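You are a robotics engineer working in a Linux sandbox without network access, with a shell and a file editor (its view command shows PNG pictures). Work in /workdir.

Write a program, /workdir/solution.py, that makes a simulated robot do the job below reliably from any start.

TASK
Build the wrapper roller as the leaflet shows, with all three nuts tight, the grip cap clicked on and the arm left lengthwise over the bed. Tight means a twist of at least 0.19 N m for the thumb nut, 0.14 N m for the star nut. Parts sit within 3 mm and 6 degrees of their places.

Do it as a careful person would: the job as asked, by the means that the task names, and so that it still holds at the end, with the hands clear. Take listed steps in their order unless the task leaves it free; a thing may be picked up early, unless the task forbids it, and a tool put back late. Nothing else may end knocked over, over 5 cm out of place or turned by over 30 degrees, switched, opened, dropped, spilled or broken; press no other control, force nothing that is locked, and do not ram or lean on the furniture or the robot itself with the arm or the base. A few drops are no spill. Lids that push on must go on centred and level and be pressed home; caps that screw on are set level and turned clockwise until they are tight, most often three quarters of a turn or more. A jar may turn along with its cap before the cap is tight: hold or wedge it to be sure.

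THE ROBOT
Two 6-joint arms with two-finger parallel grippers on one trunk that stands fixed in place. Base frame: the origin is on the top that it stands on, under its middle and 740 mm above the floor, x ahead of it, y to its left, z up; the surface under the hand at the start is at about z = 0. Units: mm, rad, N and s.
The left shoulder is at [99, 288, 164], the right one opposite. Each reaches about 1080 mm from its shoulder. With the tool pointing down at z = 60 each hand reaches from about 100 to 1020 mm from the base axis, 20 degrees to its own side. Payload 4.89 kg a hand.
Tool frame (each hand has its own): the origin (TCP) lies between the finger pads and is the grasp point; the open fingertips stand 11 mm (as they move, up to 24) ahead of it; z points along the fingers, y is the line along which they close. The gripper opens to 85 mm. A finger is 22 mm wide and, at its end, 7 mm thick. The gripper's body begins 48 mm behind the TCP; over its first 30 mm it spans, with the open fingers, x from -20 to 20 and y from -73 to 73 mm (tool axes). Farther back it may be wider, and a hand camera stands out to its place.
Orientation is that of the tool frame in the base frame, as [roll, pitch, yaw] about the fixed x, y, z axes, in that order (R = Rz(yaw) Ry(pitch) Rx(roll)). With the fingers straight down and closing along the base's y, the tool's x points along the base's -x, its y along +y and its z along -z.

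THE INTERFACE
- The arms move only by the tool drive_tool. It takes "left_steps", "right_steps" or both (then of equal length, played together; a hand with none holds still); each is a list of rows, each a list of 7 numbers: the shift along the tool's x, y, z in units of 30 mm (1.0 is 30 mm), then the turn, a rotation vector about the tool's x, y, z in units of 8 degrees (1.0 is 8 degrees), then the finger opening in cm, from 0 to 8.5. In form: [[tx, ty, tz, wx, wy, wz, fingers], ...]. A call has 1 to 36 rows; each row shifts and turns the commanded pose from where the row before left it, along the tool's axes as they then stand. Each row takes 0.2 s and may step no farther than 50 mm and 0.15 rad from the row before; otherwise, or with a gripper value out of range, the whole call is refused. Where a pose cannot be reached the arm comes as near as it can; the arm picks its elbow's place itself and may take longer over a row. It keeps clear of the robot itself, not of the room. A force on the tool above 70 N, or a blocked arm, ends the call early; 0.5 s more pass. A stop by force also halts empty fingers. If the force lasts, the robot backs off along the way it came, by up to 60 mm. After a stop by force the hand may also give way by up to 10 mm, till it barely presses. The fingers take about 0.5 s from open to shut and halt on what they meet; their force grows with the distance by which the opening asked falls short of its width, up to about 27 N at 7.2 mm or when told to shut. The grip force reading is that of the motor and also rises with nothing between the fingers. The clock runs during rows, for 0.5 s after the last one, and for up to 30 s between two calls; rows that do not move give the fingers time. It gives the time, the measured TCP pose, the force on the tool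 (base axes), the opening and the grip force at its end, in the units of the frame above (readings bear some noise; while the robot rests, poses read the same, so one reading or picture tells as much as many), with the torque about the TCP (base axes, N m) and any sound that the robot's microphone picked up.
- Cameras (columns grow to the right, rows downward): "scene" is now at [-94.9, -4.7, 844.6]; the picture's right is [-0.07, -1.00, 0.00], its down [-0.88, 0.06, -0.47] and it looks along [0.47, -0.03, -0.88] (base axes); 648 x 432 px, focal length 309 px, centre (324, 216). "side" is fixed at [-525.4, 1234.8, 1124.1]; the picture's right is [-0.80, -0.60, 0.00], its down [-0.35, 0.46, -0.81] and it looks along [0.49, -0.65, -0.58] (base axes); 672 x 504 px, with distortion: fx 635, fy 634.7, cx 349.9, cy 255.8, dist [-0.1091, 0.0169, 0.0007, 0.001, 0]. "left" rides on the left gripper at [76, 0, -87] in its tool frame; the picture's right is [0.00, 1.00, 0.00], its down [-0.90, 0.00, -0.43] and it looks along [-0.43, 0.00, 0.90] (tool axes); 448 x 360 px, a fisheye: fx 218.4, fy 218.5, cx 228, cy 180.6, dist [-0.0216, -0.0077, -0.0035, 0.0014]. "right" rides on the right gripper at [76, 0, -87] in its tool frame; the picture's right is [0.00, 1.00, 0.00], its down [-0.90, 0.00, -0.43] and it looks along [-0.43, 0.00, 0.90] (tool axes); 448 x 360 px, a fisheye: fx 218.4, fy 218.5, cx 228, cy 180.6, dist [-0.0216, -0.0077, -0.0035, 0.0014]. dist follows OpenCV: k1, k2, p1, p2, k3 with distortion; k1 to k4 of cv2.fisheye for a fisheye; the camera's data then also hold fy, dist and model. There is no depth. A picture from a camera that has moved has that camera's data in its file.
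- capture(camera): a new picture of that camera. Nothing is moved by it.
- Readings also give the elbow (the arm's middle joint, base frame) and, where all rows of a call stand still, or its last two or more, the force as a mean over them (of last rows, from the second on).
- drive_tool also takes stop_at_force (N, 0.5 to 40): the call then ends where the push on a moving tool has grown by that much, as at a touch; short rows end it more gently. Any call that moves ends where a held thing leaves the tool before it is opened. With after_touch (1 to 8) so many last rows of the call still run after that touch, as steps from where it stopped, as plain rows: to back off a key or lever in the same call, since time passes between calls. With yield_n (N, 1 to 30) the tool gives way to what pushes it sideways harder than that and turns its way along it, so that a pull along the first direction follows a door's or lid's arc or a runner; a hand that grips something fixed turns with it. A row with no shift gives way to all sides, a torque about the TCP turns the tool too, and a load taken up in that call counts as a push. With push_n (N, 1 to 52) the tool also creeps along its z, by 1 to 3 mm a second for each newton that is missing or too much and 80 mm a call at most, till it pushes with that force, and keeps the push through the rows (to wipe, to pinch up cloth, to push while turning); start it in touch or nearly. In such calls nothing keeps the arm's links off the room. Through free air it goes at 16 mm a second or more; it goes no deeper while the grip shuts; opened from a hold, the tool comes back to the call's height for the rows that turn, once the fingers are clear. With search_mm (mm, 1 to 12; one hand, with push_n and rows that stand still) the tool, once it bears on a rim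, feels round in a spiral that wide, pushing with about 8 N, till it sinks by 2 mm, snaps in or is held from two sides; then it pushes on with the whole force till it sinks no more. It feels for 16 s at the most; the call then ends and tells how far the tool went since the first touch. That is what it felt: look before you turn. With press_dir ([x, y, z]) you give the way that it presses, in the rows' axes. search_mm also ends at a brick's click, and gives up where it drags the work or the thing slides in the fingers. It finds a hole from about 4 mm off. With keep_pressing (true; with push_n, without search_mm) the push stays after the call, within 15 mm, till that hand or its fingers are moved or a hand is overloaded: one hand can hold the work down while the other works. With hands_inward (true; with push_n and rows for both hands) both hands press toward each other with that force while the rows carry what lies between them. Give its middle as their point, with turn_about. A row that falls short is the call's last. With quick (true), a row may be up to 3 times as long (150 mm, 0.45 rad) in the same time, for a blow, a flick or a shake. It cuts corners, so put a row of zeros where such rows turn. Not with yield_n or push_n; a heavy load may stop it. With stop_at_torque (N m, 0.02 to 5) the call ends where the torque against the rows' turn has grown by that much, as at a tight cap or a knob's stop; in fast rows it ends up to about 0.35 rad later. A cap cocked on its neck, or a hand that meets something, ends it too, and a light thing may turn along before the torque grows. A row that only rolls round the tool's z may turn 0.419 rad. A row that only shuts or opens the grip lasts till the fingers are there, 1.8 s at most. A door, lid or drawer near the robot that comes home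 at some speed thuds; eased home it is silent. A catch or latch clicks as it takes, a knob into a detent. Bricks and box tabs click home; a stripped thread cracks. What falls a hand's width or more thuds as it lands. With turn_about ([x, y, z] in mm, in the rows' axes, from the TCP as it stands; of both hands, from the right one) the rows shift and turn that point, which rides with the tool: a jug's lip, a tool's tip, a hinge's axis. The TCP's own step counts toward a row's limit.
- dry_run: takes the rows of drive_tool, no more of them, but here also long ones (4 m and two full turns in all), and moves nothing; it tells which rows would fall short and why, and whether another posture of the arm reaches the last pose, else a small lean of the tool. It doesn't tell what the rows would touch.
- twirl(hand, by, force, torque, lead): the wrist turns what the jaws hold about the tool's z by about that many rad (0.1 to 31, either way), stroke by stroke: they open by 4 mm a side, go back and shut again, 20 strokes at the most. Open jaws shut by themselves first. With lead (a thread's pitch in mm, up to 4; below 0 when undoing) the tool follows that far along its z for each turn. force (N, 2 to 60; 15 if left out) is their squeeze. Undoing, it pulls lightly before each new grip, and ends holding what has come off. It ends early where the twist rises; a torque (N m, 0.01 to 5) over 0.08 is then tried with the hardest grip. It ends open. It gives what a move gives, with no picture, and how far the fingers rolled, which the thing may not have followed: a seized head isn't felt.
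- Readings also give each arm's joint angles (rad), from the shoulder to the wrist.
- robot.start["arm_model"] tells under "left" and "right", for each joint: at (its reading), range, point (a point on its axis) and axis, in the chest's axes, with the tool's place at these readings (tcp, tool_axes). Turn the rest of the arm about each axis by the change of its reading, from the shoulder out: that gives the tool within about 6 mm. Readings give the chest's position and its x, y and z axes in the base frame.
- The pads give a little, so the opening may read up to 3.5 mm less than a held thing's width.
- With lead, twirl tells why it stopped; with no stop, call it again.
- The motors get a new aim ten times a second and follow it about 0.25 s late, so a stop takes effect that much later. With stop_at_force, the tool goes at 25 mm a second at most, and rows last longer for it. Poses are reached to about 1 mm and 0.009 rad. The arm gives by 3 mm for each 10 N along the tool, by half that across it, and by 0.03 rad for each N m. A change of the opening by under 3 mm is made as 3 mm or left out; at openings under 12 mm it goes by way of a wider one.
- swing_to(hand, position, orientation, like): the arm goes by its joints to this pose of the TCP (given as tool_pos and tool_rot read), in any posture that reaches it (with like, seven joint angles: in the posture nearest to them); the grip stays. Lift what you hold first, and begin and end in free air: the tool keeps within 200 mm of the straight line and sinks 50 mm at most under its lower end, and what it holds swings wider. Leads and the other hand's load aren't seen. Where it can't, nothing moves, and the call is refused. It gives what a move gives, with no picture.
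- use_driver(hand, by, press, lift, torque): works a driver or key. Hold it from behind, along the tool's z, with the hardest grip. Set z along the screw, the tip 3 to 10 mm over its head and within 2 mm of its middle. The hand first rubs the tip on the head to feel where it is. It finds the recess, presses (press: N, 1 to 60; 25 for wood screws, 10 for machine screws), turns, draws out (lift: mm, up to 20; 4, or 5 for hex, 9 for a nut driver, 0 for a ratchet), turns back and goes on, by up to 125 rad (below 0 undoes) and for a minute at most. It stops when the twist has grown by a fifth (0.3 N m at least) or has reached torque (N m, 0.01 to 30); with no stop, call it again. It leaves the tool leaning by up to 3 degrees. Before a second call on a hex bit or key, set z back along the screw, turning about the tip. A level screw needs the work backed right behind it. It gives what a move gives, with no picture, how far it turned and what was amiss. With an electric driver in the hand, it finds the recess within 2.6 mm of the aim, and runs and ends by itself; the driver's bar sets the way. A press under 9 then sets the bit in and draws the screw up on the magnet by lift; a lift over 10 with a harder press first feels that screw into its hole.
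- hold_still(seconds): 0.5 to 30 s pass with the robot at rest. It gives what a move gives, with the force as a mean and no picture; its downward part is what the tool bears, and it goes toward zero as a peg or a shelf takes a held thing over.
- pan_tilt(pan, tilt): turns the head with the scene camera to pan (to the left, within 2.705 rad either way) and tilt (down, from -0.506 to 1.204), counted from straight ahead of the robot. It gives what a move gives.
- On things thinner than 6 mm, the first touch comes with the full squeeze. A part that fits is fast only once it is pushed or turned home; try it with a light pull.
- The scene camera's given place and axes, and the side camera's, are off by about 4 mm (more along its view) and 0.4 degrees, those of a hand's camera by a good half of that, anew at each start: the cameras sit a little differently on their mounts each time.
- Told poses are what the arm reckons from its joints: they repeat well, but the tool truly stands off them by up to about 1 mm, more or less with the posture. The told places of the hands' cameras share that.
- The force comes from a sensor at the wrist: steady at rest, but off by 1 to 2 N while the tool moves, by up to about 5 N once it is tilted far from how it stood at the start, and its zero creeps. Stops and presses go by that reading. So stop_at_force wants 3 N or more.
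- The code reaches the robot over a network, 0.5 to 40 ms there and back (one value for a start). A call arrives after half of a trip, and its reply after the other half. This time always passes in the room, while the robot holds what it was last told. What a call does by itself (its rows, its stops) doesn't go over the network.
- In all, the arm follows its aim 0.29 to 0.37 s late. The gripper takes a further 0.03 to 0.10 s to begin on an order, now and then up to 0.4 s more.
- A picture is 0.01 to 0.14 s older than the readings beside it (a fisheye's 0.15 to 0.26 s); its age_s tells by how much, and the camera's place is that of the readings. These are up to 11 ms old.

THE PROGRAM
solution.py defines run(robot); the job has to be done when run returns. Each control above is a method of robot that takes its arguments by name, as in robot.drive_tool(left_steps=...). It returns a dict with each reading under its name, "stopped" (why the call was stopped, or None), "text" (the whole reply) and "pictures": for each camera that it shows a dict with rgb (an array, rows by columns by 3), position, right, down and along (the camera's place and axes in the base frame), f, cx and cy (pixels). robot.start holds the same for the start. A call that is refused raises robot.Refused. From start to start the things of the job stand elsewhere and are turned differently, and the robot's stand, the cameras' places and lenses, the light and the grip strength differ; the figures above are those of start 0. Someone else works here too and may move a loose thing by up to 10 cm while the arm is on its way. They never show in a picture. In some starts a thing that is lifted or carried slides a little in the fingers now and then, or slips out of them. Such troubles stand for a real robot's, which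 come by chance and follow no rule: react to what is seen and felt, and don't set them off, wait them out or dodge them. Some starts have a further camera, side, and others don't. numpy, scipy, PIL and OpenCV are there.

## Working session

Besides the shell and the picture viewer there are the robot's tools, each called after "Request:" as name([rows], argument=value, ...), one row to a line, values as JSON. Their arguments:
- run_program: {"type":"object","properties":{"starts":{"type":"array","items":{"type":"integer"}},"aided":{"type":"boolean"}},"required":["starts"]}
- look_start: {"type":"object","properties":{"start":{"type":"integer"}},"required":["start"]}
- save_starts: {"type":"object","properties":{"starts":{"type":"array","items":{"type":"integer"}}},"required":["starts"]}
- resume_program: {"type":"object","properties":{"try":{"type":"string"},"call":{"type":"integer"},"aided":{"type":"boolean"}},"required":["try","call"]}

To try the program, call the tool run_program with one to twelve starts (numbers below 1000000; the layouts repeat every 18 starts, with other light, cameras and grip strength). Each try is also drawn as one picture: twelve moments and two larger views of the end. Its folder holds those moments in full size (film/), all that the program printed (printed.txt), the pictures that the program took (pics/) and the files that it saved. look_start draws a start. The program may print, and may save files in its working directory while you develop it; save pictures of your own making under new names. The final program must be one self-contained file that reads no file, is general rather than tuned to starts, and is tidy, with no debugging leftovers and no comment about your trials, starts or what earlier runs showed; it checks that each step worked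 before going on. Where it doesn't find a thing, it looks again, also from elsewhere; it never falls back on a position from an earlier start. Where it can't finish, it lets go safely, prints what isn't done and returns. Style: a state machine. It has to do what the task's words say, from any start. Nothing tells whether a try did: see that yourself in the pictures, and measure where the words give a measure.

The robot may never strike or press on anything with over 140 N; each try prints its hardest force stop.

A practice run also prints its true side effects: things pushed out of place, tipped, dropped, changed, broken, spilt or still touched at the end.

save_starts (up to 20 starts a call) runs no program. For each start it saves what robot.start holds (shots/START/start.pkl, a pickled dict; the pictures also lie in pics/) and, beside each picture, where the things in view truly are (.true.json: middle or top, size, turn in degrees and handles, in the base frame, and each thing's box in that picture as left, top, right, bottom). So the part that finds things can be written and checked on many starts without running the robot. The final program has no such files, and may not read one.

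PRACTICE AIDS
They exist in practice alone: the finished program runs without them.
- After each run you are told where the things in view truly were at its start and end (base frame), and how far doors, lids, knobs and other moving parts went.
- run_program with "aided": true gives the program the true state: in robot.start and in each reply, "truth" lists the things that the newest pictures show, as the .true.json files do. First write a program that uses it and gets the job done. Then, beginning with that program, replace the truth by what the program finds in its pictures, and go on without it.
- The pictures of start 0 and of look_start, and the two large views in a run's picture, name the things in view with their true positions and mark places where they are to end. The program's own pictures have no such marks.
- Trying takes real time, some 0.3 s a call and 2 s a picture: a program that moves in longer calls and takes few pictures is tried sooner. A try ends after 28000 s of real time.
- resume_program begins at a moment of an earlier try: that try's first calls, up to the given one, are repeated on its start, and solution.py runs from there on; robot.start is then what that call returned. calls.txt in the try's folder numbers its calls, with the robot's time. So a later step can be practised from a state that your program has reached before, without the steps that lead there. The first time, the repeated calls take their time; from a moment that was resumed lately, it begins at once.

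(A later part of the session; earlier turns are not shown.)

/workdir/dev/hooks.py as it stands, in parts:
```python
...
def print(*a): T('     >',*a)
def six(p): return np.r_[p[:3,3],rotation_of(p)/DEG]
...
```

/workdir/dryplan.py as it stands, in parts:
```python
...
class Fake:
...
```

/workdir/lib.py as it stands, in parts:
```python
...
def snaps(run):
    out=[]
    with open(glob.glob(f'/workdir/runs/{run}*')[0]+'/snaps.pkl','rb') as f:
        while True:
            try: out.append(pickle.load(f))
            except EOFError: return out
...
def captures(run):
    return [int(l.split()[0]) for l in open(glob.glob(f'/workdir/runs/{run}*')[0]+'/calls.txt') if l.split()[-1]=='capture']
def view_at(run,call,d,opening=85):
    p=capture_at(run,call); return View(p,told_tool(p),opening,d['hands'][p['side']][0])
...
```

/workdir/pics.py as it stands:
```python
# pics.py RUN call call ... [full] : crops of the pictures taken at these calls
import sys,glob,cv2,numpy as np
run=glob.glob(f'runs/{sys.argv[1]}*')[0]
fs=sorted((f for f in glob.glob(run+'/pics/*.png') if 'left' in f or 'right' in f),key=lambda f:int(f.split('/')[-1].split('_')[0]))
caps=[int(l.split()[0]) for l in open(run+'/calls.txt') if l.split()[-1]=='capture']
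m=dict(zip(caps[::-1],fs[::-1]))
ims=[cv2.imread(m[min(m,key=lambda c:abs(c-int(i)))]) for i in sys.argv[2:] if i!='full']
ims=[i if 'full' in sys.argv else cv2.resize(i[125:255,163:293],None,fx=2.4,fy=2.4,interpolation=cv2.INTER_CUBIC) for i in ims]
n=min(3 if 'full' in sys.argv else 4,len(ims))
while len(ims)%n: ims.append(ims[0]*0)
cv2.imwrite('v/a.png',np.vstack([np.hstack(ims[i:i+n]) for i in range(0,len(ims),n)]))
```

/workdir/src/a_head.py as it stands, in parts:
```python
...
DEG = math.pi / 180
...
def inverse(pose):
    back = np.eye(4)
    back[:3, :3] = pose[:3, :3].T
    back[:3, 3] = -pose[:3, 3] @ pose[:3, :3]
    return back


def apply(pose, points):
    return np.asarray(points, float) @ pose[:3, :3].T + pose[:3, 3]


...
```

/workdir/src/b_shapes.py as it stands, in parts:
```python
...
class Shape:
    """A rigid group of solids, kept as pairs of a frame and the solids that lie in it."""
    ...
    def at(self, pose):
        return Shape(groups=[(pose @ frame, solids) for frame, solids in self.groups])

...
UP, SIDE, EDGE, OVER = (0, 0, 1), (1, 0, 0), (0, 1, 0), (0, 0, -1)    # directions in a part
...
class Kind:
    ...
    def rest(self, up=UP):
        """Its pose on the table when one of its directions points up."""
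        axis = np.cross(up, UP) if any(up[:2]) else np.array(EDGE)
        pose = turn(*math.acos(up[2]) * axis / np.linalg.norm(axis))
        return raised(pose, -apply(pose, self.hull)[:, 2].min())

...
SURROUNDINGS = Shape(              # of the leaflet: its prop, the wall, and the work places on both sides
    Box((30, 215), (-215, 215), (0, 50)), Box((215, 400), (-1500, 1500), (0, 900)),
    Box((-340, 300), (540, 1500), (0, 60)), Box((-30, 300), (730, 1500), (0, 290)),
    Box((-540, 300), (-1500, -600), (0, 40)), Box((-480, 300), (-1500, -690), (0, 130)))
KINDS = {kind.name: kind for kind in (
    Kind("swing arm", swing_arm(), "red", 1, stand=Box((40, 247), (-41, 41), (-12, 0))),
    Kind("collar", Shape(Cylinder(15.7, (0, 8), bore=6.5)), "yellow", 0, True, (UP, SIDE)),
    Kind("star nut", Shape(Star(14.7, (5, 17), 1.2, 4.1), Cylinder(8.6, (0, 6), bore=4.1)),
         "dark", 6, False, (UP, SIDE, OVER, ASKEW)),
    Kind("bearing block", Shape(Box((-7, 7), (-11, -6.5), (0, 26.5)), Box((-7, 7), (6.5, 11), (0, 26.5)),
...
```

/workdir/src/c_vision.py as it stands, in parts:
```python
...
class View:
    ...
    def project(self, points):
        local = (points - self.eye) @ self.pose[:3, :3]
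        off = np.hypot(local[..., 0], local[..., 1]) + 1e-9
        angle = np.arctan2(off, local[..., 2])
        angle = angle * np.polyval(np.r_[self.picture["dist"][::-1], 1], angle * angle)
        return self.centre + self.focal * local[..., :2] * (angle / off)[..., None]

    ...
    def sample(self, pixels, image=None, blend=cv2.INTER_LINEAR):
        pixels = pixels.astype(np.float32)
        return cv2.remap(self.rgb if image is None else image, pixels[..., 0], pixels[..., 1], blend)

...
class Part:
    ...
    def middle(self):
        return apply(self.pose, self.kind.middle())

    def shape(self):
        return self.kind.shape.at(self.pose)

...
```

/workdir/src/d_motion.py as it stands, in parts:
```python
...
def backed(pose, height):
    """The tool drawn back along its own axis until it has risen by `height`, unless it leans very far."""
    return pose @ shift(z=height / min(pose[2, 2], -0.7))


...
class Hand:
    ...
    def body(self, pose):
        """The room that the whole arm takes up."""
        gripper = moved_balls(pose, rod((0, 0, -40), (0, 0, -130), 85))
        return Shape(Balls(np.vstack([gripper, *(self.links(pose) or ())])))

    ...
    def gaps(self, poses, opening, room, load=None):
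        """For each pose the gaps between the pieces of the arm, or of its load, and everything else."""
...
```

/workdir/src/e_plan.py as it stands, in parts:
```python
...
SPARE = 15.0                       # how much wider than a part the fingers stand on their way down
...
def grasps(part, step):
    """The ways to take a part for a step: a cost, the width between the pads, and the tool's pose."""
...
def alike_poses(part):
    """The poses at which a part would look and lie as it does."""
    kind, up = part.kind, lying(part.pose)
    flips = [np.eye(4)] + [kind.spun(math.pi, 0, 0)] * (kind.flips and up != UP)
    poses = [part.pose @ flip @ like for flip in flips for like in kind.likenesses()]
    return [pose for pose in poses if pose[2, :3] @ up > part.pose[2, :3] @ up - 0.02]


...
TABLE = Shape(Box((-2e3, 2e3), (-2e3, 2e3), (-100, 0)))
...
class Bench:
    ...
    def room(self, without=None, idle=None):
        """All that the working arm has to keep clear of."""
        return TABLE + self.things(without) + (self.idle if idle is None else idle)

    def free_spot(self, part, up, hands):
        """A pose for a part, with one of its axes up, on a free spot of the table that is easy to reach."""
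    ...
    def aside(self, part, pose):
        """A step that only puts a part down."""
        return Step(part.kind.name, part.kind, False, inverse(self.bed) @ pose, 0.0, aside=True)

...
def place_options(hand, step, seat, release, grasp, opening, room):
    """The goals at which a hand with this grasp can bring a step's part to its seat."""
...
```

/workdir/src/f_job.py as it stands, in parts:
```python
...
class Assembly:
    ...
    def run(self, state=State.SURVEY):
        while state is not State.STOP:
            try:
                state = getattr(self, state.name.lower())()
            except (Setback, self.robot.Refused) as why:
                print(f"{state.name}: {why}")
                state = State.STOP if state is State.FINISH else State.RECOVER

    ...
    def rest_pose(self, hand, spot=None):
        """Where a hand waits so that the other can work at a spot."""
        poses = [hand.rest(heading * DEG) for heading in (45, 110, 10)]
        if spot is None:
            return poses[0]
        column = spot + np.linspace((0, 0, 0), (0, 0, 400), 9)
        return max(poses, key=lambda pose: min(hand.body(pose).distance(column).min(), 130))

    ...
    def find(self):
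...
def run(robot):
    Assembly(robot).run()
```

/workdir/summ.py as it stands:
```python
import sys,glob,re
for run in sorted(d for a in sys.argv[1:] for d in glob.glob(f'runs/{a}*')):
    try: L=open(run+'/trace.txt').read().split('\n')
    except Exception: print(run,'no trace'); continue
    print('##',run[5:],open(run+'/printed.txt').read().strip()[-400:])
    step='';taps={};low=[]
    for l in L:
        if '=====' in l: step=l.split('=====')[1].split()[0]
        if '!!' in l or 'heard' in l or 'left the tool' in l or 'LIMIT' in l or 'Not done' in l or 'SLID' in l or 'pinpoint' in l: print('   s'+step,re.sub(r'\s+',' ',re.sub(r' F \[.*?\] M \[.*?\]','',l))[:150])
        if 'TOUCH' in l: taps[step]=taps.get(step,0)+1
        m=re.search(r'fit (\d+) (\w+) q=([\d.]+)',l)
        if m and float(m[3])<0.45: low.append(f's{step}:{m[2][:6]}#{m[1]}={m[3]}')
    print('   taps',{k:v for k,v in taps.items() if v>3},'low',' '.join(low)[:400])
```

Request:
run_program(starts=[38,40,29,32,33,42])

```text
start 38: the program ran to its end; ended at 1253 s after 641 calls; force stops 0; side effects: none; picture: runs/032_start38/film.png
truly, at the start (base frame, mm): roller bed middle [419.0, 27.0, 30.0], turned 87.0 degrees; swing arm middle [257.0, 104.0, 61.0], turned -94.0 degrees; brass collar middle [135.0, 288.0, 4.0], turned -68.0 degrees; brass collar middle [644.0, 293.0, 4.0], turned -80.0 degrees; brass collar middle [386.0, 288.0, 4.0], turned -95.0 degrees; bearing block middle [467.0, 282.0, 13.0], turned 82.0 degrees; bearing cover middle [512.0, 361.0, 5.0], turned -171.0 degrees; bearing block middle [252.0, 335.0, 13.0], turned 168.0 degrees; bearing cover middle [445.0, 489.0, 5.0], turned 84.0 degrees; dough wiper middle [225.0, -419.0,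 13.0], turned 148.0 degrees; steel drum middle [546.0, -289.0, 27.0], turned -32.0 degrees; wooden grip middle [399.0, 364.0, 38.0], turned 95.0 degrees; thumb nut middle [426.0, -280.0, 8.0], turned -4.0 degrees; thumb nut middle [345.0, -306.0, 8.0], turned -73.0 degrees; star nut middle [375.0, -416.0, 9.0], turned 167.0 degrees; grip cap middle [195.0, 407.0, 8.0], turned 144.0 degrees
truly, at the end (base frame, mm): roller bed middle [419.0, 27.0, 30.0], turned 86.0 degrees; swing arm middle [415.0, 18.0, 68.0], turned 87.0 degrees; brass collar middle [409.0, -128.0, 44.0], turned -101.0 degrees; brass collar middle [426.0, 162.0, 36.0], turned -173.0 degrees; brass collar middle [409.0, -127.0, 14.0], turned -162.0 degrees; bearing block middle [412.0, -76.0, 34.0], turned 86.0 degrees; bearing cover middle [424.0, 109.0, 53.0], turned 86.0 degrees; bearing block middle [424.0, 109.0, 34.0], turned -93.0 degrees; bearing cover middle [412.0, -76.0, 53.0], turned -94.0 degrees; dough wiper middle [387.0, 18.0, 45.0], turned -94.0 degrees; steel drum middle [417.0, 14.0, 30.0], turned -4.0 degrees; wooden grip middle [427.0, 161.0, 78.0], turned 61.0 degrees; thumb nut middle [402.0, 111.0, 66.0], turned 104.0 degrees; thumb nut middle [390.0, -75.0, 65.0], turned 13.0 degrees; star nut middle [409.0, -128.0, 57.0], turned -124.0 degrees; grip cap middle [427.0, 161.0, 124.0], turned -25.0 degrees
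calls 641 time 1252.8 todo 0

start 40: the program ran to its end; ended at 1222 s after 614 calls; force stops 0; side effects: none; picture: runs/032_start40/film.png
truly, at the start (base frame, mm): roller bed middle [365.0, 76.0, 30.0], turned -92.0 degrees; swing arm middle [169.0, 100.0, 61.0], turned -96.0 degrees; brass collar middle [333.0, 571.0, 4.0], turned -61.0 degrees; brass collar middle [342.0, 482.0, 4.0], turned 109.0 degrees; brass collar middle [199.0, 303.0, 4.0], turned 168.0 degrees; bearing block middle [422.0, 313.0, 13.0], turned -28.0 degrees; bearing cover middle [569.0, 450.0, 5.0], turned 154.0 degrees; bearing block middle [404.0, 488.0, 13.0], turned 24.0 degrees; bearing cover middle [274.0, 552.0, 5.0], turned 160.0 degrees; dough wiper middle [117.0, -234.0, 13.0], turned 104.0 degrees; steel drum middle [461.0, -244.0, 27.0], turned 11.0 degrees; wooden grip middle [318.0, 318.0, 38.0], turned 115.0 degrees; thumb nut middle [306.0, -152.0, 8.0], turned -121.0 degrees; thumb nut middle [366.0, -219.0, 8.0], turned 83.0 degrees; star nut middle [313.0, -394.0, 9.0], turned -111.0 degrees; grip cap middle [269.0, 388.0, 8.0], turned 5.0 degrees
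truly, at the end (base frame, mm): roller bed middle [365.0, 76.0, 30.0], turned -92.0 degrees; swing arm middle [369.0, 85.0, 68.0], turned -92.0 degrees; brass collar middle [370.0, 231.0, 14.0], turned -137.0 degrees; brass collar middle [370.0, 231.0, 44.0], turned 46.0 degrees; brass collar middle [363.0, -59.0, 36.0], turned 67.0 degrees; bearing block middle [364.0, -7.0, 34.0], turned -92.0 degrees; bearing cover middle [363.0, -6.0, 53.0], turned 88.0 degrees; bearing block middle [369.0, 179.0, 34.0], turned -91.0 degrees; bearing cover middle [369.0, 180.0, 53.0], turned 88.0 degrees; dough wiper middle [396.0, 85.0, 45.0], turned 88.0 degrees; steel drum middle [367.0, 87.0, 30.0], turned -2.0 degrees; wooden grip middle [361.0, -59.0, 78.0], turned 68.0 degrees; thumb nut middle [385.0, -7.0, 66.0], turned -53.0 degrees; thumb nut middle [390.0, 179.0, 65.0], turned 166.0 degrees; star nut middle [370.0, 231.0, 57.0], turned 2.0 degrees; grip cap middle [362.0, -59.0, 124.0], turned -69.0 degrees
calls 614 time 1222.0 todo 0

start 29: the program ran to its end; ended at 1342 s after 675 calls; force stops 0; side effects: none; picture: runs/032_start29/film.png
truly, at the start (base frame, mm): roller bed middle [424.0, -254.0, 30.0], turned -89.0 degrees; swing arm middle [224.0, -295.0, 61.0], turned -75.0 degrees; brass collar middle [646.0, 25.0, 4.0], turned 133.0 degrees; brass collar middle [229.0, -79.0, 4.0], turned 136.0 degrees; brass collar middle [332.0, 91.0, 4.0], turned -144.0 degrees; bearing block middle [483.0, -8.0, 13.0], turned -79.0 degrees; bearing cover middle [274.0, 31.0, 5.0], turned -8.0 degrees; bearing block middle [506.0, 74.0, 13.0], turned 26.0 degrees; bearing cover middle [282.0, 147.0, 5.0], turned -73.0 degrees;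 dough wiper middle [257.0, -647.0, 13.0], turned 74.0 degrees; steel drum middle [540.0, -601.0, 27.0], turned -24.0 degrees; wooden grip middle [363.0, 202.0, 38.0], turned 176.0 degrees; thumb nut middle [314.0, -506.0, 8.0], turned 114.0 degrees; thumb nut middle [257.0, -496.0, 8.0], turned -81.0 degrees; star nut middle [428.0, -652.0, 9.0], turned -15.0 degrees; grip cap middle [119.0, 137.0, 8.0], turned -79.0 degrees
truly, at the end (base frame, mm): roller bed middle [424.0, -254.0, 30.0], turned -88.0 degrees; swing arm middle [428.0, -244.0, 68.0], turned -88.0 degrees; brass collar middle [429.0, -388.0, 36.0], turned -32.0 degrees; brass collar middle [421.0, -98.0, 14.0], turned 123.0 degrees; brass collar middle [420.0, -99.0, 44.0], turned -142.0 degrees; bearing block middle [422.0, -151.0, 34.0], turned -88.0 degrees; bearing cover middle [427.0, -337.0, 53.0], turned -88.0 degrees; bearing block middle [428.0, -336.0, 34.0], turned -88.0 degrees; bearing cover middle [422.0, -150.0, 53.0], turned -89.0 degrees; dough wiper middle [455.0, -243.0, 45.0], turned -88.0 degrees; steel drum middle [426.0, -244.0, 30.0], turned -178.0 degrees; wooden grip middle [428.0, -389.0, 78.0], turned 100.0 degrees; thumb nut middle [444.0, -150.0, 65.0], turned -134.0 degrees; thumb nut middle [449.0, -336.0, 66.0], turned 19.0 degrees; star nut middle [420.0, -99.0, 57.0], turned 117.0 degrees; grip cap middle [429.0, -388.0, 124.0], turned -169.0 degrees
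calls 675 time 1342.1 todo 0

start 32: the program ran to its end; ended at 292 s after 257 calls; force stops 0; side effects: none; picture: runs/032_start32/film.png
truly, at the start (base frame, mm): roller bed middle [302.0, -53.0, 30.0], turned -92.0 degrees; swing arm middle [133.0, -94.0, 61.0], turned -83.0 degrees; brass collar middle [141.0, 105.0, 4.0], turned -96.0 degrees; brass collar middle [98.0, 213.0, 4.0], turned -130.0 degrees; brass collar middle [331.0, 420.0, 4.0], turned -94.0 degrees; bearing block middle [35.0, 125.0, 13.0], turned -119.0 degrees; bearing cover middle [247.0, 374.0, 5.0], turned 103.0 degrees; bearing block middle [293.0, 187.0, 13.0], turned -143.0 degrees; bearing cover middle [358.0, 277.0, 5.0], turned -54.0 degrees; dough wiper middle [283.0, -462.0, 13.0], turned -32.0 degrees; steel drum middle [429.0, -410.0, 27.0], turned 19.0 degrees; wooden grip middle [474.0, 334.0, 38.0], turned 61.0 degrees; thumb nut middle [230.0, -363.0, 8.0], turned -100.0 degrees; thumb nut middle [172.0, -324.0, 8.0], turned -135.0 degrees; star nut middle [150.0, -508.0, 9.0], turned 90.0 degrees; grip cap middle [22.0, 262.0, 8.0], turned -123.0 degrees
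truly, at the end (base frame, mm): roller bed middle [302.0, -53.0, 30.0], turned -92.0 degrees; swing arm middle [304.0, -44.0, 68.0], turned -92.0 degrees; brass collar middle [306.0, 101.0, 14.0], turned -99.0 degrees; brass collar middle [307.0, 102.0, 44.0], turned -132.0 degrees; brass collar middle [331.0, 420.0, 4.0], turned -94.0 degrees; bearing block middle [35.0, 125.0, 13.0], turned -119.0 degrees; bearing cover middle [247.0, 374.0, 5.0], turned 103.0 degrees; bearing block middle [293.0, 187.0, 13.0], turned -143.0 degrees; bearing cover middle [358.0, 277.0, 5.0], turned -54.0 degrees; dough wiper middle [283.0, -462.0, 13.0], turned -32.0 degrees; steel drum middle [429.0, -410.0, 27.0], turned 19.0 degrees; wooden grip middle [474.0, 334.0, 38.0], turned 61.0 degrees; thumb nut middle [230.0, -363.0, 8.0], turned -100.0 degrees; thumb nut middle [172.0, -324.0, 8.0], turned -135.0 degrees; star nut middle [150.0, -508.0, 9.0], turned 90.0 degrees; grip cap middle [22.0, 262.0, 8.0], turned -123.0 degrees
calls 257 time 292.2 todo 13

start 33: the program ran to its end; ended at 134 s after 183 calls; force stops 0; side effects: none; picture: runs/032_start33/film.png
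truly, at the start (base frame, mm): roller bed middle [400.0, -270.0, 30.0], turned -89.0 degrees; swing arm middle [221.0, -274.0, 61.0], turned -79.0 degrees; brass collar middle [345.0, 117.0, 4.0], turned -80.0 degrees; brass collar middle [474.0, -5.0, 4.0], turned 34.0 degrees; brass collar middle [563.0, 96.0, 4.0], turned 83.0 degrees; bearing block middle [76.0, -98.0, 13.0], turned 62.0 degrees; bearing cover middle [60.0, -162.0, 5.0], turned 177.0 degrees; bearing block middle [476.0, 144.0, 13.0], turned 63.0 degrees; bearing cover middle [261.0, -18.0, 5.0], turned 1.0 degrees; dough wiper middle [274.0, -593.0, 13.0], turned -50.0 degrees; steel drum middle [534.0, -604.0, 27.0], turned -15.0 degrees; wooden grip middle [399.0, 44.0, 38.0], turned 23.0 degrees; thumb nut middle [420.0, -518.0, 8.0], turned -82.0 degrees; thumb nut middle [453.0, -598.0, 8.0], turned -167.0 degrees; star nut middle [323.0, -691.0, 9.0], turned 174.0 degrees; grip cap middle [246.0, 168.0, 8.0], turned -112.0 degrees
truly, at the end (base frame, mm): roller bed middle [400.0, -270.0, 30.0], turned -89.0 degrees; swing arm middle [220.0, -294.0, 61.0], turned -69.0 degrees; brass collar middle [345.0, 117.0, 4.0], turned -80.0 degrees; brass collar middle [474.0, -5.0, 4.0], turned 34.0 degrees; brass collar middle [563.0, 96.0, 4.0], turned 83.0 degrees; bearing block middle [76.0, -98.0, 13.0], turned 62.0 degrees; bearing cover middle [60.0, -162.0, 5.0], turned 177.0 degrees; bearing block middle [476.0, 144.0, 13.0], turned 63.0 degrees; bearing cover middle [261.0, -18.0, 5.0], turned 1.0 degrees; dough wiper middle [274.0, -593.0, 13.0], turned -50.0 degrees; steel drum middle [534.0, -604.0, 27.0], turned -15.0 degrees; wooden grip middle [399.0, 44.0, 38.0], turned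 23.0 degrees; thumb nut middle [420.0, -518.0, 8.0], turned -82.0 degrees; thumb nut middle [453.0, -598.0, 8.0], turned -167.0 degrees; star nut middle [323.0, -691.0, 9.0], turned 174.0 degrees; grip cap middle [246.0, 168.0, 8.0], turned -112.0 degrees
calls 183 time 133.8 todo 15

start 42: the program ran to its end; ended at 586 s after 448 calls; force stops 0; side effects: none; picture: runs/032_start42/film.png
truly, at the start (base frame, mm): roller bed middle [365.0, -10.0, 30.0], turned -90.0 degrees; swing arm middle [211.0, 2.0, 61.0], turned -88.0 degrees; brass collar middle [243.0, 256.0, 4.0], turned -148.0 degrees; brass collar middle [527.0, 319.0, 4.0], turned 50.0 degrees; brass collar middle [315.0, 404.0, 4.0], turned 23.0 degrees; bearing block middle [135.0, -18.0, 13.0], turned -105.0 degrees; bearing cover middle [418.0, 300.0, 5.0], turned -143.0 degrees; bearing block middle [389.0, 238.0, 13.0], turned -76.0 degrees; bearing cover middle [583.0, 390.0, 5.0], turned -19.0 degrees; dough wiper middle [43.0, -133.0, 13.0], turned -37.0 degrees; steel drum middle [419.0, -356.0, 27.0], turned -3.0 degrees; wooden grip middle [256.0, 349.0, 38.0], turned 66.0 degrees; thumb nut middle [300.0, -270.0, 8.0], turned 1.0 degrees; thumb nut middle [351.0, -313.0, 8.0], turned -146.0 degrees; star nut middle [312.0, -439.0, 9.0], turned -33.0 degrees; grip cap middle [219.0, 195.0, 8.0], turned 70.0 degrees
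truly, at the end (base frame, mm): roller bed middle [365.0, -10.0, 30.0], turned -90.0 degrees; swing arm middle [277.0, -9.0, 59.0], turned -91.0 degrees; brass collar middle [243.0, 256.0, 4.0], turned -148.0 degrees; brass collar middle [365.0, 145.0, 14.0], turned 35.0 degrees; brass collar middle [315.0, 404.0, 4.0], turned 23.0 degrees; bearing block middle [135.0, -18.0, 13.0], turned -105.0 degrees; bearing cover middle [418.0, 300.0, 5.0], turned -143.0 degrees; bearing block middle [389.0, 238.0, 13.0], turned -76.0 degrees; bearing cover middle [583.0, 390.0, 5.0], turned -19.0 degrees; dough wiper middle [43.0, -133.0, 13.0], turned -37.0 degrees; steel drum middle [419.0, -356.0, 27.0], turned -3.0 degrees; wooden grip middle [256.0, 349.0, 38.0], turned 66.0 degrees; thumb nut middle [300.0, -270.0, 8.0], turned 1.0 degrees; thumb nut middle [351.0, -313.0, 8.0], turned -146.0 degrees; star nut middle [312.0, -439.0, 9.0], turned -33.0 degrees; grip cap middle [219.0, 195.0, 8.0], turned 70.0 degrees
calls 448 time 586.4 todo 14
```

```bash
cd /workdir; python3 summ.py 032 | cut -c1-200
```

```text
## 032_start29 calls 675 time 1342.1 todo 0
   s1 142 234 SLID [-0.67 0.23 -2.68]
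   s12 532 1077 !! Setback no collar is in sight
   s12 583 1146 pinpoint 3 6 ('collar', array([646.3 , 25.57, 4.23]), array([-0.01, -0.01, 1. ]))
   s12 594 1175 SLID [ 1.05 -1.69 -0. ]
   s14 647 1297 r drive 20 {'force': 25} [434.7, -388.3, 155.0] w 0.0 row 14: TOUCH {'heard': 'snap'}
   taps {'5': 5} low s2:seen_a#34=0.42 s4:check_#43=0.43 s5:check_#49=0.44 s10:seen_a#83=0.38
## 032_start32 calls 257 time 292.2 todo 13
   s0 105 135 !! Setback the right arm has no clear way
   s0 120 149 !! Setback the right arm has no clear way
   s0 132 149 !! Setback the right arm has no clear way
   s0 144 149 !! Setback the right arm has no clear way
   s0 156 149 !! Setback the right arm has no clear way
   s0 168 149 !! Setback the right arm has no clear way
   s0 180 149 !! Setback the right arm has no clear way
   s1 218 227 SLID [-0.59 0.19 -1.26]
   s3 252 282 !! Setback no hand can take the star nut
   s3 255 286 !! Setback no hand can take the star nut
   s3 255 286 !! Setback no hand can take the star nut
   s3 255 286 !! Setback no hand can take the star nut
   s3 255 286 !! Setback no hand can take the star nut
   s3 255 286 !! Setback no hand can take the star nut
   s3 255 286 !! Setback no hand can take the star nut
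   s3 255 286 !! Setback no hand can take the star nut
   s3 255 286 !! Setback no hand can take the star nut
   s3 255 286 > Not done: star nut, inner bearing block, outer bearing block, wiper, drum, inner cover, outer cover, inner thumb nut, outer thumb nut, handl
   taps {} low 
## 032_start33 calls 183 time 133.8 todo 15
   s  82 116 !! Setback the swing arm did not show well enough to calibrate a camera
   s0  97 121 !! Setback the right arm has no clear way
   s0 109 121 !! Setback the right arm has no clear way
   s0 121 121 !! Setback the right arm has no clear way
   s0 133 121 !! Setback the right arm has no clear way
   s0 145 121 !! Setback the right arm has no clear way
   s0 157 121 !! Setback the right arm has no clear way
   s0 169 121 !! Setback the right arm has no clear way
   s0 181 121 !! Setback the right arm has no clear way
   s0 181 121 > Not done: lower pivot collar, swing arm, upper pivot collar, star nut, inner bearing block, outer bearing block, wiper, drum, inner cover, o
   taps {} low s:find_m#8=0.22
## 032_start38 calls 641 time 1252.8 todo 0
   s  60 79 !! Setback the swing arm did not show well enough to calibrate a camera
   s0 148 214 !! Setback the fingers closed to 0 mm on the collar
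   s0 160 231 pinpoint 3 9 ('collar', array([342.31, 340.06, 3.46]), array([-0.02, -0.01, 1. ]))
   s14 629 1236 l drive 20 {'force': 25} [423.7, 162.5, 157.7] w 0.0 row 15: TOUCH {'heard': 'snap'}
   taps {'2': 13, '3': 11} low s:find_m#3=0.44 s:find_m#4=0.27
## 032_start40 calls 614 time 1222.0 todo 0
   s7 265 502 SLID [ 0.11 -1.26 0. ]
   s12 456 947 !! Setback the fingers closed to 0 mm on the collar
   s12 478 967 pinpoint 3 4 ('collar', array([109.77, 306.45, 2.3 ]), array([0.04, 0.05, 1. ]))
   s12 488 982 SLID [-0.56 2.32 0. ]
   s14 556 1118 !! Setback the grip cap did not click
   s14 570 1145 pinpoint 3 4 ('cap', array([369. , -58.51, 124.26]), array([0., 0., 1.]))
   s14 582 1163 r drive 20 {'force': 25} [369.5, -58.4, 155.2] w 0.0 row 12: TOUCH {'heard': 'snap'}
   taps {'12': 12} low s5:check_#43=0.31 s5:check_#44=0.36
## 032_start42 calls 448 time 586.4 todo 14
   s1 115 169 l drive 11 [342.7, -26.7, 103.1] w 0.0 row 6: the held thing left the tool [cmd=meas] 
   s1 115 169 !! Setback something has slipped out of the left hand
   s1 129 195 pinpoint 3 16 None
   s1 169 243 !! Setback no swing arm is in sight
   s1 209 288 !! Setback no swing arm is in sight
   s1 249 336 !! Setback no swing arm is in sight
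   s1 289 384 !! Setback no swing arm is in sight
   s1 326 435 !! Setback no swing arm is in sight
   s1 366 485 !! Setback no swing arm is in sight
   s1 406 536 !! Setback no swing arm is in sight
   s1 446 581 !! Setback no swing arm is in sight
   s1 446 581 > Not done: swing arm, upper pivot collar, star nut, inner bearing block, outer bearing block, wiper, drum, inner cover, outer cover, inner th
   taps {} low 
```

```bash
cd /workdir && awk '$1>=78 && $1<=135' runs/032_start32/trace.txt | cut -c1-260 | awk '/dry/{n++; if(n>4) next} !/dry/{n=0} {print}'; echo; awk '$1>=178 && $1<=200' runs/032_start32/trace.txt | cut -c1-200 | grep -v dry;  awk '$1>=238' runs/032_start32/trace.txt | cut -c1-260 | head -30
```

```text
 93   135    fit 8 find_mount q=0.50 seen=0.71 d= [-0.05 -0.24 -0.    0.    0.   -0.39] at [105.59  49.87  12.28] -79.4
 93   135    fit 9 find_mount q=0.58 seen=1.00 d= [ 0.3  -0.46 -0.   -0.   -0.    0.23] at [107.55  48.92  12.28] -79.8
 93   135    fit 10 find_mount q=0.57 seen=0.81 d= [-0.07  1.14  0.    0.   -0.    0.51] at [106.93  48.88  12.28] -79.5
 93   135    fit 11 find_mount q=0.56 seen=0.93 d= [-0.62  0.39 -0.    0.    0.    0.15] at [109.52  50.56  12.28] -79.9
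 93   135    fit 12 find_mount q=0.64 seen=1.00 d= [ 0.18 -0.07 -0.   -0.   -0.    0.12] at [109.98  50.46  12.28] -79.9
 93   135    fit 13 find_mount q=0.59 seen=0.76 d= [-0.41 -0.24 -0.    0.    0.    0.46] at [107.44  50.86  12.28] -79.5
 93   135    fit 14 find_mount q=0.68 seen=1.00 d= [-0.15  1.01  1.04  0.24  0.24 -0.2 ] at [108.79  50.25  13.32] -79.9 mount [-0.85 -1.23 -3.94 -0.14  0.12  0.17]
 93   135 loose [('swing', 137, -93, 0.67), ('colla', 139, 105, 0.84), ('colla', 99, 213, 0.78), ('colla', 331, 420, 0.77), ('star ', 149, -508, 0.82), ('beari', 36, 126, 0.73), ('beari', 292, 187, 0.66), ('wiper', 283, -463, 0.94), ('drum', 430, -411, 0.73), 
 93   135 ===== 0 lower pivot collar
 94   135   dry right hand would fall short: row 6, 7, 8, 9 (row 6: the arm would meet the other arm; short by 6.0 mm and 0.017 rad; no clear posture reaches the last pose from
 95   135   dry right hand would fall short: row 6, 7, 8 (row 6: the arm would meet the other arm; short by 46.0 mm and 0.105 rad; no clear posture reaches the last pose from h
 96   135   dry right hand would fall short: row 4, 5, 6, 7, 8, 9, 10, 11, 12 (row 4: the arm would meet the other arm; short by 7.0 mm and 0.017 rad; no clear posture reaches 
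 97   135   dry right hand would fall short: row 6, 7, 8, 9 (row 6: the arm would meet the other arm; short by 6.0 mm and 0.017 rad; no clear posture reaches the last pose from
105   135   !! Setback the right arm has no clear way
105   135      > PLAN: the right arm has no clear way
105   135 RECOVER
106   147    l drive 3  [150.5, -185.0, 122.5] F [-0.66, 0.22, -0.1] M [-0.04, -0.13, 0.0] w 85.2  
108   149    l drive 7  [150.4, -184.5, 182.4] F [-0.2, -0.31, -0.7] M [0.1, 0.01, 0.0] w 85.2  
108   149 ===== 0 lower pivot collar
109   149   dry right hand would fall short: row 4, 5, 6, 7, 8, 9 (row 4: the arm would meet the other arm; short by 60.0 mm and 0.157 rad; no clear posture reaches the last po
110   149   dry right hand would fall short: row 5, 6, 7, 8 (row 5: the arm would meet the other arm; short by 28.0 mm and 0.07 rad; no clear posture reaches the last pose from
111   149   dry right hand would fall short: row 3, 4, 5, 6, 7, 8, 9, 10, 11, 12 (row 3: the arm would meet the other arm; short by 36.0 mm and 0.07 rad; no clear posture reach
112   149   dry right hand would fall short: row 4, 5, 6, 7, 8, 9 (row 4: the arm would meet the other arm; short by 60.0 mm and 0.157 rad; no clear posture reaches the last po
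120   149   !! Setback the right arm has no clear way
120   149      > PLAN: the right arm has no clear way
120   149 RECOVER
120   149 ===== 0 lower pivot collar
121   149   dry right hand would fall short: row 4, 5, 6, 7, 8, 9 (row 4: the arm would meet the other arm; short by 60.0 mm and 0.157 rad; no clear posture reaches the last po
122   149   dry right hand would fall short: row 5, 6, 7, 8 (row 5: the arm would meet the other arm; short by 28.0 mm and 0.07 rad; no clear posture reaches the last pose from
123   149   dry right hand would fall short: row 3, 4, 5, 6, 7, 8, 9, 10, 11, 12 (row 3: the arm would meet the other arm; short by 36.0 mm and 0.07 rad; no clear posture reach
124   149   dry right hand would fall short: row 4, 5, 6, 7, 8, 9 (row 4: the arm would meet the other arm; short by 60.0 mm and 0.157 rad; no clear posture reaches the last po
132   149   !! Setback the right arm has no clear way
132   149      > PLAN: the right arm has no clear way
132   149 RECOVER
132   149 ===== 0 lower pivot collar
133   149   dry right hand would fall short: row 4, 5, 6, 7, 8, 9 (row 4: the arm would meet the other arm; short by 60.0 mm and 0.157 rad; no clear posture reaches the last po
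134   149   dry right hand would fall short: row 5, 6, 7, 8 (row 5: the arm would meet the other arm; short by 28.0 mm and 0.07 rad; no clear posture reaches the last pose from
135   149   dry right hand would fall short: row 3, 4, 5, 6, 7, 8, 9, 10, 11, 12 (row 3: the arm would meet the other arm; short by 36.0 mm and 0.07 rad; no clear posture reach

180   149   !! Setback the right arm has no clear way
180   149      > PLAN: the right arm has no clear way
180   149 RECOVER
180   149 ===== 0 lower pivot collar
183   163 PLAN right part [138.83 104.74  -0.  ] grasp [ 2.31  0.   27.25  0.   15.    0.  ] pick [ 66.08 576.25  14.92   1.57  -5.87] goal [  0.   0.   0.   0.   0. 150.] cpu 0.4
183   163 PICK
185   171    r drive 36  [188.1, -239.1, 172.6] F [0.7, 0.3, -0.5] M [-0.05, 0.1, 0.02] w 47.3  
186   176    r drive 20  [147.2, 120.1, 86.2] F [-0.28, -0.01, -0.07] M [0.0, -0.01, 0.01] w 47.3  
187   176    fit 15 pick q=0.69 seen=1.00 d= [-0.09  0.29 -0.    0.   -0.    0.  ] at [140.5  105.03  -0.  ] 60.0
188   177    r drive 5  [145.6, 113.9, 59.1] F [-0.19, 0.25, -0.03] M [0.0, -0.04, 0.01] w 47.3  
189   180    r drive 10 {'force': 8} [142.2, 107.7, 27.2] F [0.02, 0.39, -0.1] M [-0.05, -0.02, 0.01] w 47.3  
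190   182    r drive 3  [142.1, 107.6, 27.3] F [0.0, 0.22, -0.12] M [-0.05, -0.04, 0.02] w 29.5  
191   182    fit 16 check_hold q=0.70 seen=0.74 d= [ 0.34  0.05 -0.   -0.   -0.   -0.36] at [140.37 104.71  -0.  ] 60.4
192   184    r drive 7  [144.2, 111.9, 59.0] F [-0.45, -0.1, -1.47] M [-0.02, -0.12, 0.01] w 29.5  
192   184 CARRY
194   187 INSERT
195   187    fit 17 check_hold q=0.67 seen=0.74 d= [-0.06  0.02  0.   -0.    0.   -0.11] at [312.88 108.73  92.9 ] 58.5
195   187    fit 18 locate q=0.79 seen=0.75 d= [-0.3   0.4  -0.   -0.    0.    0.02] at [306.87 101.36  -0.14] -91.8
196   189    r drive 7  [308.6, 104.6, 93.6] F [-0.35, -0.07, -0.96] M [-0.04, -0.06, 0.01] w 29.5  
197   196    r drive 34 {'force': 5} [308.3, 103.6, 37.3] F [0.0, 0.5, 0.6] M [0.0, 0.01, 0.0] w 29.5 row 32: TOUCH 
197   196 VERIFY
198   197    r drive 3  [308.4, 103.6, 37.3] F [0.16, -0.05, -0.27] M [0.02, -0.02, 0.0] w 37.7  
200   199    r drive 7  [317.7, 117.6, 97.2] F [-0.24, -0.25, -0.85] M [0.0, -0.03, -0.02] w 37.7  
238   261    fit 26 pick q=0.75 seen=1.00 d= [-0.39 -0.48 -0.    0.   -0.    0.  ] at [ 98.01 213.56  -0.  ] -45.0
239   262    l drive 5  [105.5, 205.9, 59.4] F [0.17, -0.48, 0.18] M [0.06, -0.03, 0.04] w 47.5  
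240   265    l drive 10 {'force': 8} [99.6, 212.1, 27.7] F [0.08, -0.26, 0.32] M [0.03, -0.04, 0.01] w 47.5  
241   266    l drive 3  [99.6, 212.1, 27.8] F [-0.11, -0.43, 0.51] M [-0.01, -0.03, 0.03] w 31.7  
242   266    fit 27 check_hold q=0.73 seen=0.87 d= [ 0.19 -0.01 -0.    0.   -0.    0.14] at [ 97.93 213.75  -0.  ] -45.1
243   268    l drive 7  [102.9, 208.3, 59.7] F [-0.23, -0.24, -0.61] M [0.0, -0.05, 0.0] w 31.7  
243   268 CARRY
245   272 INSERT
246   272    fit 28 check_hold q=0.68 seen=0.87 d= [ 0.01 -0.    0.   -0.   -0.    0.02] at [312.38  96.24  92.7 ] -46.5
246   272    fit 29 locate q=0.85 seen=0.76 d= [ 0.22 -0.15 -0.   -0.    0.    0.14] at [306.5  101.77  -0.14] -91.8
247   274    l drive 7  [307.7, 100.1, 93.7] F [-0.06, -0.25, -0.14] M [0.0, -0.05, 0.01] w 31.7  
248   278    l drive 20 {'force': 5} [308.3, 99.8, 67.7] F [0.3, -0.1, 0.4] M [-0.04, 0.03, 0.03] w 31.7 row 17: TOUCH 
248   278 VERIFY
249   280    l drive 3  [308.3, 99.8, 67.7] F [0.08, -0.3, 0.29] M [0.0, 0.01, 0.02] w 39.6  
251   282    l drive 7  [319.6, 88.3, 127.5] F [-0.18, -0.19, -0.56] M [0.03, -0.01, 0.0] w 39.6  
252   282    fit 30 locate q=0.84 seen=0.77 d= [ 0.22 -0.15 -0.   -0.    0.   -0.03] at [306.34 101.56  -0.14] -91.9
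252   282    fit 31 seen_at_seat q=0.74 seen=0.87 d= [ 0.23 -0.45 -0.01 -0.01  0.02  0.  ] at [306.84 101.75  39.35] -47.0
252   282      > off seat [-0.21  0.49 -0.01 -0.02  0.01 44.82]
252   282 ===== 3 star nut
252   282   !! Setback no hand can take the star nut
252   282      > PLAN: no hand can take the star nut
252   282 RECOVER
253   284    l drive 3  [319.5, 88.3, 127.6] F [-0.16, -0.12, -0.67] M [0.0, 0.0, 0.0] w 45.6  
255   286    l drive 7  [330.7, 76.3, 187.3] F [-0.13, -0.14, -0.24] M [-0.02, -0.04, -0.01] w 45.6  
255   286 ===== 3 star nut
255   286   !! Setback no hand can take the star nut
255   286      > PLAN: no hand can take the star nut
255   286 RECOVER
255   286 ===== 3 star nut
255   286   !! Setback no hand can take the star nut
```

```bash
cd /workdir && awk '$1<=112' runs/032_start33/trace.txt | cut -c1-300 | awk '/dry/{n++; if(n>4) next} !/dry/{n=0} {print}'
```

```text
  0     0 SURVEY
 42    49 CALIBRATE
 60    78    fit 1 find_mount q=0.63 seen=0.69 d= [-1.28 -0.41 -0.   -0.   -0.   -0.66] at [ 187.34 -130.36   12.  ] -78.8
 60    78    fit 2 find_mount q=0.69 seen=0.88 d= [ 0.34  0.05 -0.    0.    0.   -0.41] at [ 186.74 -131.55   12.  ] -78.6
 60    78    fit 3 find_mount q=0.61 seen=0.61 d= [-1.26 -0.67 -0.   -0.    0.   -0.73] at [ 188.43 -133.35   12.  ] -78.9
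 60    78    fit 4 find_mount q=0.68 seen=0.68 d= [-0.4  -0.15 -0.   -0.   -0.   -0.51] at [ 191.34 -131.63   12.  ] -78.7
 60    78    fit 5 find_mount q=0.69 seen=0.64 d= [-0.43 -0.54 -0.   -0.   -0.   -0.6 ] at [ 191.66 -129.93   12.  ] -78.8
 60    78    fit 6 find_mount q=0.58 seen=0.90 d= [-0.03 -1.05 -0.   -0.    0.   -0.52] at [ 189.49 -128.77   12.  ] -78.7
 60    78    fit 7 find_mount q=0.74 seen=1.00 d= [ 0.05  0.1  -0.9  -0.43 -0.38 -0.04] at [ 189.31 -131.01   11.09] -78.8 mount [ 2.02 -0.62 -2.76 -0.22  0.08  0.21]
 82   116    fit 8 find_mount q=0.22 seen=1.00 d= [ 0.68  0.48 -0.67 -0.3   0.39  0.17] at [ 183.16 -143.25   10.42] -76.3 mount [  0.92   8.82 -24.62   0.44  -0.39  -0.43]
 82   116   !! Setback the swing arm did not show well enough to calibrate a camera
 82   116      > CALIBRATE: the swing arm did not show well enough to calibrate a camera
 82   116 RECOVER
 83   119    l drive 3  [199.4, -181.5, 121.3] F [0.61, -0.29, -0.35] M [-0.01, 0.05, 0.02] w 85.2  
 85   121    l drive 7  [199.3, -181.3, 181.3] F [0.45, 0.03, -0.43] M [0.0, 0.06, -0.01] w 85.2  
 85   121 ===== 0 lower pivot collar
 85   121 SURVEY
 86   121   dry right hand would fall short: row 4, 5, 6, 7, 8, 9 (row 4: the arm would meet the other arm; short by 65.0 mm and 0.175 rad; no clear posture reaches the last po
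 87   121   dry right hand would fall short: row 6, 7, 8 (row 6: the arm would meet the other arm; short by 71.0 mm and 0.175 rad; no clear posture reaches the last pose from h
 88   121   dry right hand would fall short: row 3, 4, 5, 6, 7, 8, 9, 10, 11, 12 (row 3: the arm would meet the other arm; short by 46.0 mm and 0.07 rad; no clear posture reach
 89   121   dry right hand would fall short: row 4, 5, 6, 7, 8, 9 (row 4: the arm would meet the other arm; short by 65.0 mm and 0.175 rad; no clear posture reaches the last po
 97   121   !! Setback the right arm has no clear way
 97   121      > SURVEY: the right arm has no clear way
 97   121 RECOVER
 97   121 ===== 0 lower pivot collar
 97   121 SURVEY
 98   121   dry right hand would fall short: row 4, 5, 6, 7, 8, 9 (row 4: the arm would meet the other arm; short by 65.0 mm and 0.175 rad; no clear posture reaches the last po
 99   121   dry right hand would fall short: row 6, 7, 8 (row 6: the arm would meet the other arm; short by 71.0 mm and 0.175 rad; no clear posture reaches the last pose from h
100   121   dry right hand would fall short: row 3, 4, 5, 6, 7, 8, 9, 10, 11, 12 (row 3: the arm would meet the other arm; short by 46.0 mm and 0.07 rad; no clear posture reach
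101   121   dry right hand would fall short: row 4, 5, 6, 7, 8, 9 (row 4: the arm would meet the other arm; short by 65.0 mm and 0.175 rad; no clear posture reaches the last po
109   121   !! Setback the right arm has no clear way
109   121      > SURVEY: the right arm has no clear way
109   121 RECOVER
109   121 ===== 0 lower pivot collar
109   121 SURVEY
110   121   dry right hand would fall short: row 4, 5, 6, 7, 8, 9 (row 4: the arm would meet the other arm; short by 65.0 mm and 0.175 rad; no clear posture reaches the last po
111   121   dry right hand would fall short: row 6, 7, 8 (row 6: the arm would meet the other arm; short by 71.0 mm and 0.175 rad; no clear posture reaches the last pose from h
112   121   dry right hand would fall short: row 3, 4, 5, 6, 7, 8, 9, 10, 11, 12 (row 3: the arm would meet the other arm; short by 46.0 mm and 0.07 rad; no clear posture reach
```

```bash
cd /workdir && cat > off.py <<'E'
# a job restored from a snapshot, with a robot that only pretends
from dryplan import *
def job_at(run,call,state=None):
    d=[d for d in snaps(run) if d['n']==call and (state is None or d['state']==state)][-1]
    job=Assembly(Fake(int(run.split('start')[1])%18)); b=job.bench; steps=list(job.todo); P=lambda t:Part(KINDS[t[0]],t[1],t[2])
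    b.bed,b.arm,b.leaflet=d['bed'],d['arm'],d['leaflet']; b.loose=[P(t) for t in d['loose']]
    b.stands={k:Shape(KINDS[k].stand).at(v) for k,v in d.get('stands',{}).items()}
    b.fitted=[steps[i] for i in d['fitted']]; job.todo=[steps[i] for i in d['todo']]; vars(job).update(d['job']); job.surveyed=True
    for h,(m,o) in zip(job.hands,d['hands']): h.mount,h.opening=m,o; h.pose=h.rest(45*DEG)
    job.held=d['held']; job.grasp,job.goal=d['plan']['grasp'],d['plan']['goal']
    job.part=None if d['part'] is None else b.loose[d['part']] if isinstance(d['part'],int) else P(d['part'])
    return job
E
python3 - <<'E'
from off import *
job=job_at('032_start32',252,'FIND'); b=job.bench; print(six(b.leaflet)); job.find(); part=job.part; print(part.middle(),apply(inverse(b.leaflet),part.middle()))
spot=b.free_spot(part,UP,job.hands); print(six(spot)); step=b.aside(part,spot)
for hand in job.hands:
    other=job.other(hand); room=b.room(part,other.body(job.rest_pose(other,part.middle())))
    for c,w,g in grasps(part,step):
        res=[]
        for pose in alike_poses(part):
            poses=[backed(pose@g,k) for k in (2.5,30,60)]
            res.append((round(min(x.min() for x in hand.gaps(poses,w+SPARE,room))),round(min(x.min() for x in hand.gaps(poses,w+SPARE,TABLE))),round(max(map(hand.cramp,poses)),2)))
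        print(hand.side,c,[r for r in res if r[0]>-100],len(place_options(hand,step,spot,(0,0),g,w+4,room)))
E
```

```text
[419.  52.   0.   0.   0.   0.]
[ 148.86 -507.75    8.5 ] [-270.14 -559.75    8.5 ]
[ 470. -255.    0.    0.    0.    0.]
left 2 [] 0
left 13 [(-58, 9, 0.0), (-74, 9, 0.71)] 2
left 17 [(-58, 9, 0.0), (-74, 9, 0.0)] 2
left 23 [(-76, 9, 0.0), (-86, 9, 0.71)] 2
left 27 [(-76, 9, 0.0), (-86, 9, 0.0)] 2
left 33 [(-68, 9, 0.0), (-83, 9, 0.74)] 2
left 37 [(-68, 9, 0.0), (-83, 9, 0.0)] 1
right 2 [] 2
right 13 [(-41, -41, 0.95)] 2
right 17 [(2, 8, 0.95)] 2
right 23 [(0, 9, 0.93), (-72, -72, 0.87), (-18, -18, 0.6)] 2
right 27 [(-16, 9, 0.6), (0, 9, 0.93)] 2
right 33 [(-3, 9, 0.58), (-65, -65, 0.69), (-4, 8, 0.21)] 2
right 37 [(-38, 9, 0.73), (-3, 9, 0.58)] 2
```

```bash
cd /workdir && cat > t2.py <<'E'
from t1 import *
rows=[]
for run in ('032_start32','032_start40','032_start38'):
    d=[d for d in snaps(run) if d['job'].get('calibrated')][0]; L=d['leaflet']; print(run,six(L))
    views=[view_at(run,c,d) for c in captures(run)[:12]]
    for v in views:
        e=apply(inverse(L),v.eye)
        if e[1]>-250: continue
        # along y, at the eye's x: where the blue begins and where it gets bright
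        ys=np.arange(-500,-800,-1.); x=np.clip(e[0],-250,-20); pts=apply(L,np.c_[0*ys+x,ys,0*ys]); c=v.sample(v.project(pts)[None])[0]
        blue=c[:,2]/(c[:,0]+1)>1.35; top=blue&(c[:,2]>0.8*np.percentile(c[blue,2],70)) if blue.any() else blue
        print('   eye',e.round(),'blue from',ys[blue.argmax()],'top from',ys[top.argmax()])
E
python3 t2.py; python3 - <<'E'
from off import *
job=job_at('032_start32',252,'FIND'); b=job.bench; job.find(); part=job.part; spot=b.free_spot(part,UP,job.hands); step=b.aside(part,spot); hand=job.hands[1]
for c,w,g in grasps(part,step):
  for pose in alike_poses(part):
    poses=[backed(pose@g,k) for k in (2.5,30,60)]; G=lambda r:round(min(x.min() for x in hand.gaps(poses,w+SPARE,r)))
    if G(TABLE)>0: print(c,round(max(map(hand.cramp,poses)),2),'surr',G(SURROUNDINGS.at(b.leaflet)),'loose',G(sum((p.shape() for p in b.loose if p is not part),Shape())),apply(inverse(b.leaflet),apply(poses[0],(0,0,-100))).round())
E
```

```text
032_start32 [419.  52.   0.   0.   0.   0.]
   eye [  28. -633.  397.] blue from -738.0 top from -745.0
   eye [  28. -403.  399.] blue from -724.0 top from -743.0
   eye [-202. -402.  398.] blue from -723.0 top from -744.0
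   eye [-162. -633.  398.] blue from -500.0 top from -500.0
032_start40 [483. 126.   0.   0.   0.   1.]
   eye [ -45. -701.  399.] blue from -669.0 top from -669.0
   eye [ -39. -471.  399.] blue from -654.0 top from -668.0
   eye [-270. -468.  399.] blue from -650.0 top from -659.0
   eye [-233. -698.  400.] blue from -500.0 top from -500.0
032_start38 [529.  36.   0.   0.   0.   0.]
   eye [ -78. -616.  398.] blue from -631.0 top from -631.0
   eye [ -78. -385.  397.] blue from -614.0 top from -627.0
   eye [-307. -385.  398.] blue from -500.0 top from -500.0
   eye [-268. -616.  397.] blue from -631.0 top from -631.0
17 0.95 surr 2 loose 8 [-256. -585.  130.]
23 0.93 surr 0 loose 15 [-223. -560.  124.]
27 0.6 surr -16 loose 40 [-247. -601.  124.]
27 0.93 surr 0 loose 30 [-223. -560.  124.]
33 0.58 surr -3 loose 30 [-205. -560.  115.]
33 0.21 surr -4 loose 8 [-238. -616.  115.]
37 0.73 surr -38 loose 45 [-238. -616.  115.]
37 0.58 surr -3 loose 22 [-205. -560.  115.]
```

```bash
cd /workdir && awk '$1>=100 && $1<=135' runs/032_start42/trace.txt | cut -c1-220; python3 pics.py 032_start42 108 112 123 126 129 140 full
```

```text
100   154    l drive 7  [364.8, 145.2, 95.1] F [-0.36, 0.14, -0.32] M [-0.04, -0.04, -0.01] w 39.9  
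101   154    fit 19 locate q=0.71 seen=0.82 d= [ 0.32  0.13 -0.   -0.    0.    0.01] at [365.73 144.51   0.07] -90.3
101   154    fit 20 seen_at_seat q=0.74 seen=0.63 d= [ 0.05 -0.29 -0.3   0.07  0.1  -0.  ] at [365.03 144.88   9.76] -15.3
101   154      > off seat [-0.37 -0.7  -0.3  -0.01  0.13 75.02]
101   154 ===== 1 swing arm
102   154 PLAN left part [212.59 140.71  11.8 ] grasp [167.   31.   26.8   0.    0.    0. ] pick [-51.82 462.99  -0.     0.04 -39.1 ] goal [0. 0. 0. 0. 0. 0.] cpu 0.1
102   154 PICK
104   156    l drive 6  [365.6, 144.4, 118.1] F [-0.39, 0.21, 0.01] M [0.0, -0.02, -0.01] w 85.0  
105   156    fit 21 locate q=0.65 seen=0.97 d= [ 0.36 -0.17 -0.   -0.    0.    0.18] at [365.56 145.06   0.07] -90.2
107   160    l drive 15  [241.5, -27.0, 99.5] F [-0.31, 0.23, 0.07] M [0.0, -0.01, 0.0] w 28.7  
108   160    fit 22 pick q=0.64 seen=0.61 d= [-0.16  0.06 -0.    0.    0.   -0.2 ] at [212.93 140.78  11.8 ] -91.1
109   162    l drive 5  [240.4, -27.0, 70.4] F [-0.42, 0.35, 0.77] M [-0.06, -0.04, 0.0] w 28.7  
110   164    l drive 9 {'force': 8} [240.8, -27.2, 38.3] F [-0.71, 0.2, 0.39] M [-0.02, -0.13, 0.01] w 28.3  
111   166    l drive 3  [240.7, -27.3, 38.4] F [-0.45, 0.27, 0.99] M [-0.15, -0.04, 0.01] w 14.0  
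112   166    fit 23 check_hold q=0.67 seen=0.32 d= [-0.7  -0.03 -0.01 -0.72  0.16  0.15] at [213.47 140.18  11.89] -91.3
113   168    l drive 7  [240.5, -27.0, 70.5] F [-0.47, 0.36, -2.53] M [-0.05, -0.12, -0.01] w 14.0  
113   168 CARRY
115   169    l drive 11  [342.7, -26.7, 103.1] F [-0.9, 0.3, 0.1] M [-0.06, -0.11, -0.01] w 0.0 row 6: the held thing left the tool [cmd=meas] 
115   169   !! Setback something has slipped out of the left hand
115   169      > CARRY: something has slipped out of the left hand
115   169 RECOVER
116   171    l drive 3  [342.7, -26.8, 102.9] F [-0.75, 0.28, 0.0] M [-0.07, -0.11, -0.01] w 5.9  
118   173    l drive 7  [343.5, -26.8, 162.8] F [-0.59, 0.28, 0.06] M [-0.05, -0.09, 0.0] w 5.9  
118   173 ===== 1 swing arm
118   173 SEARCH
129   195    pinpoint 3 16 None
```

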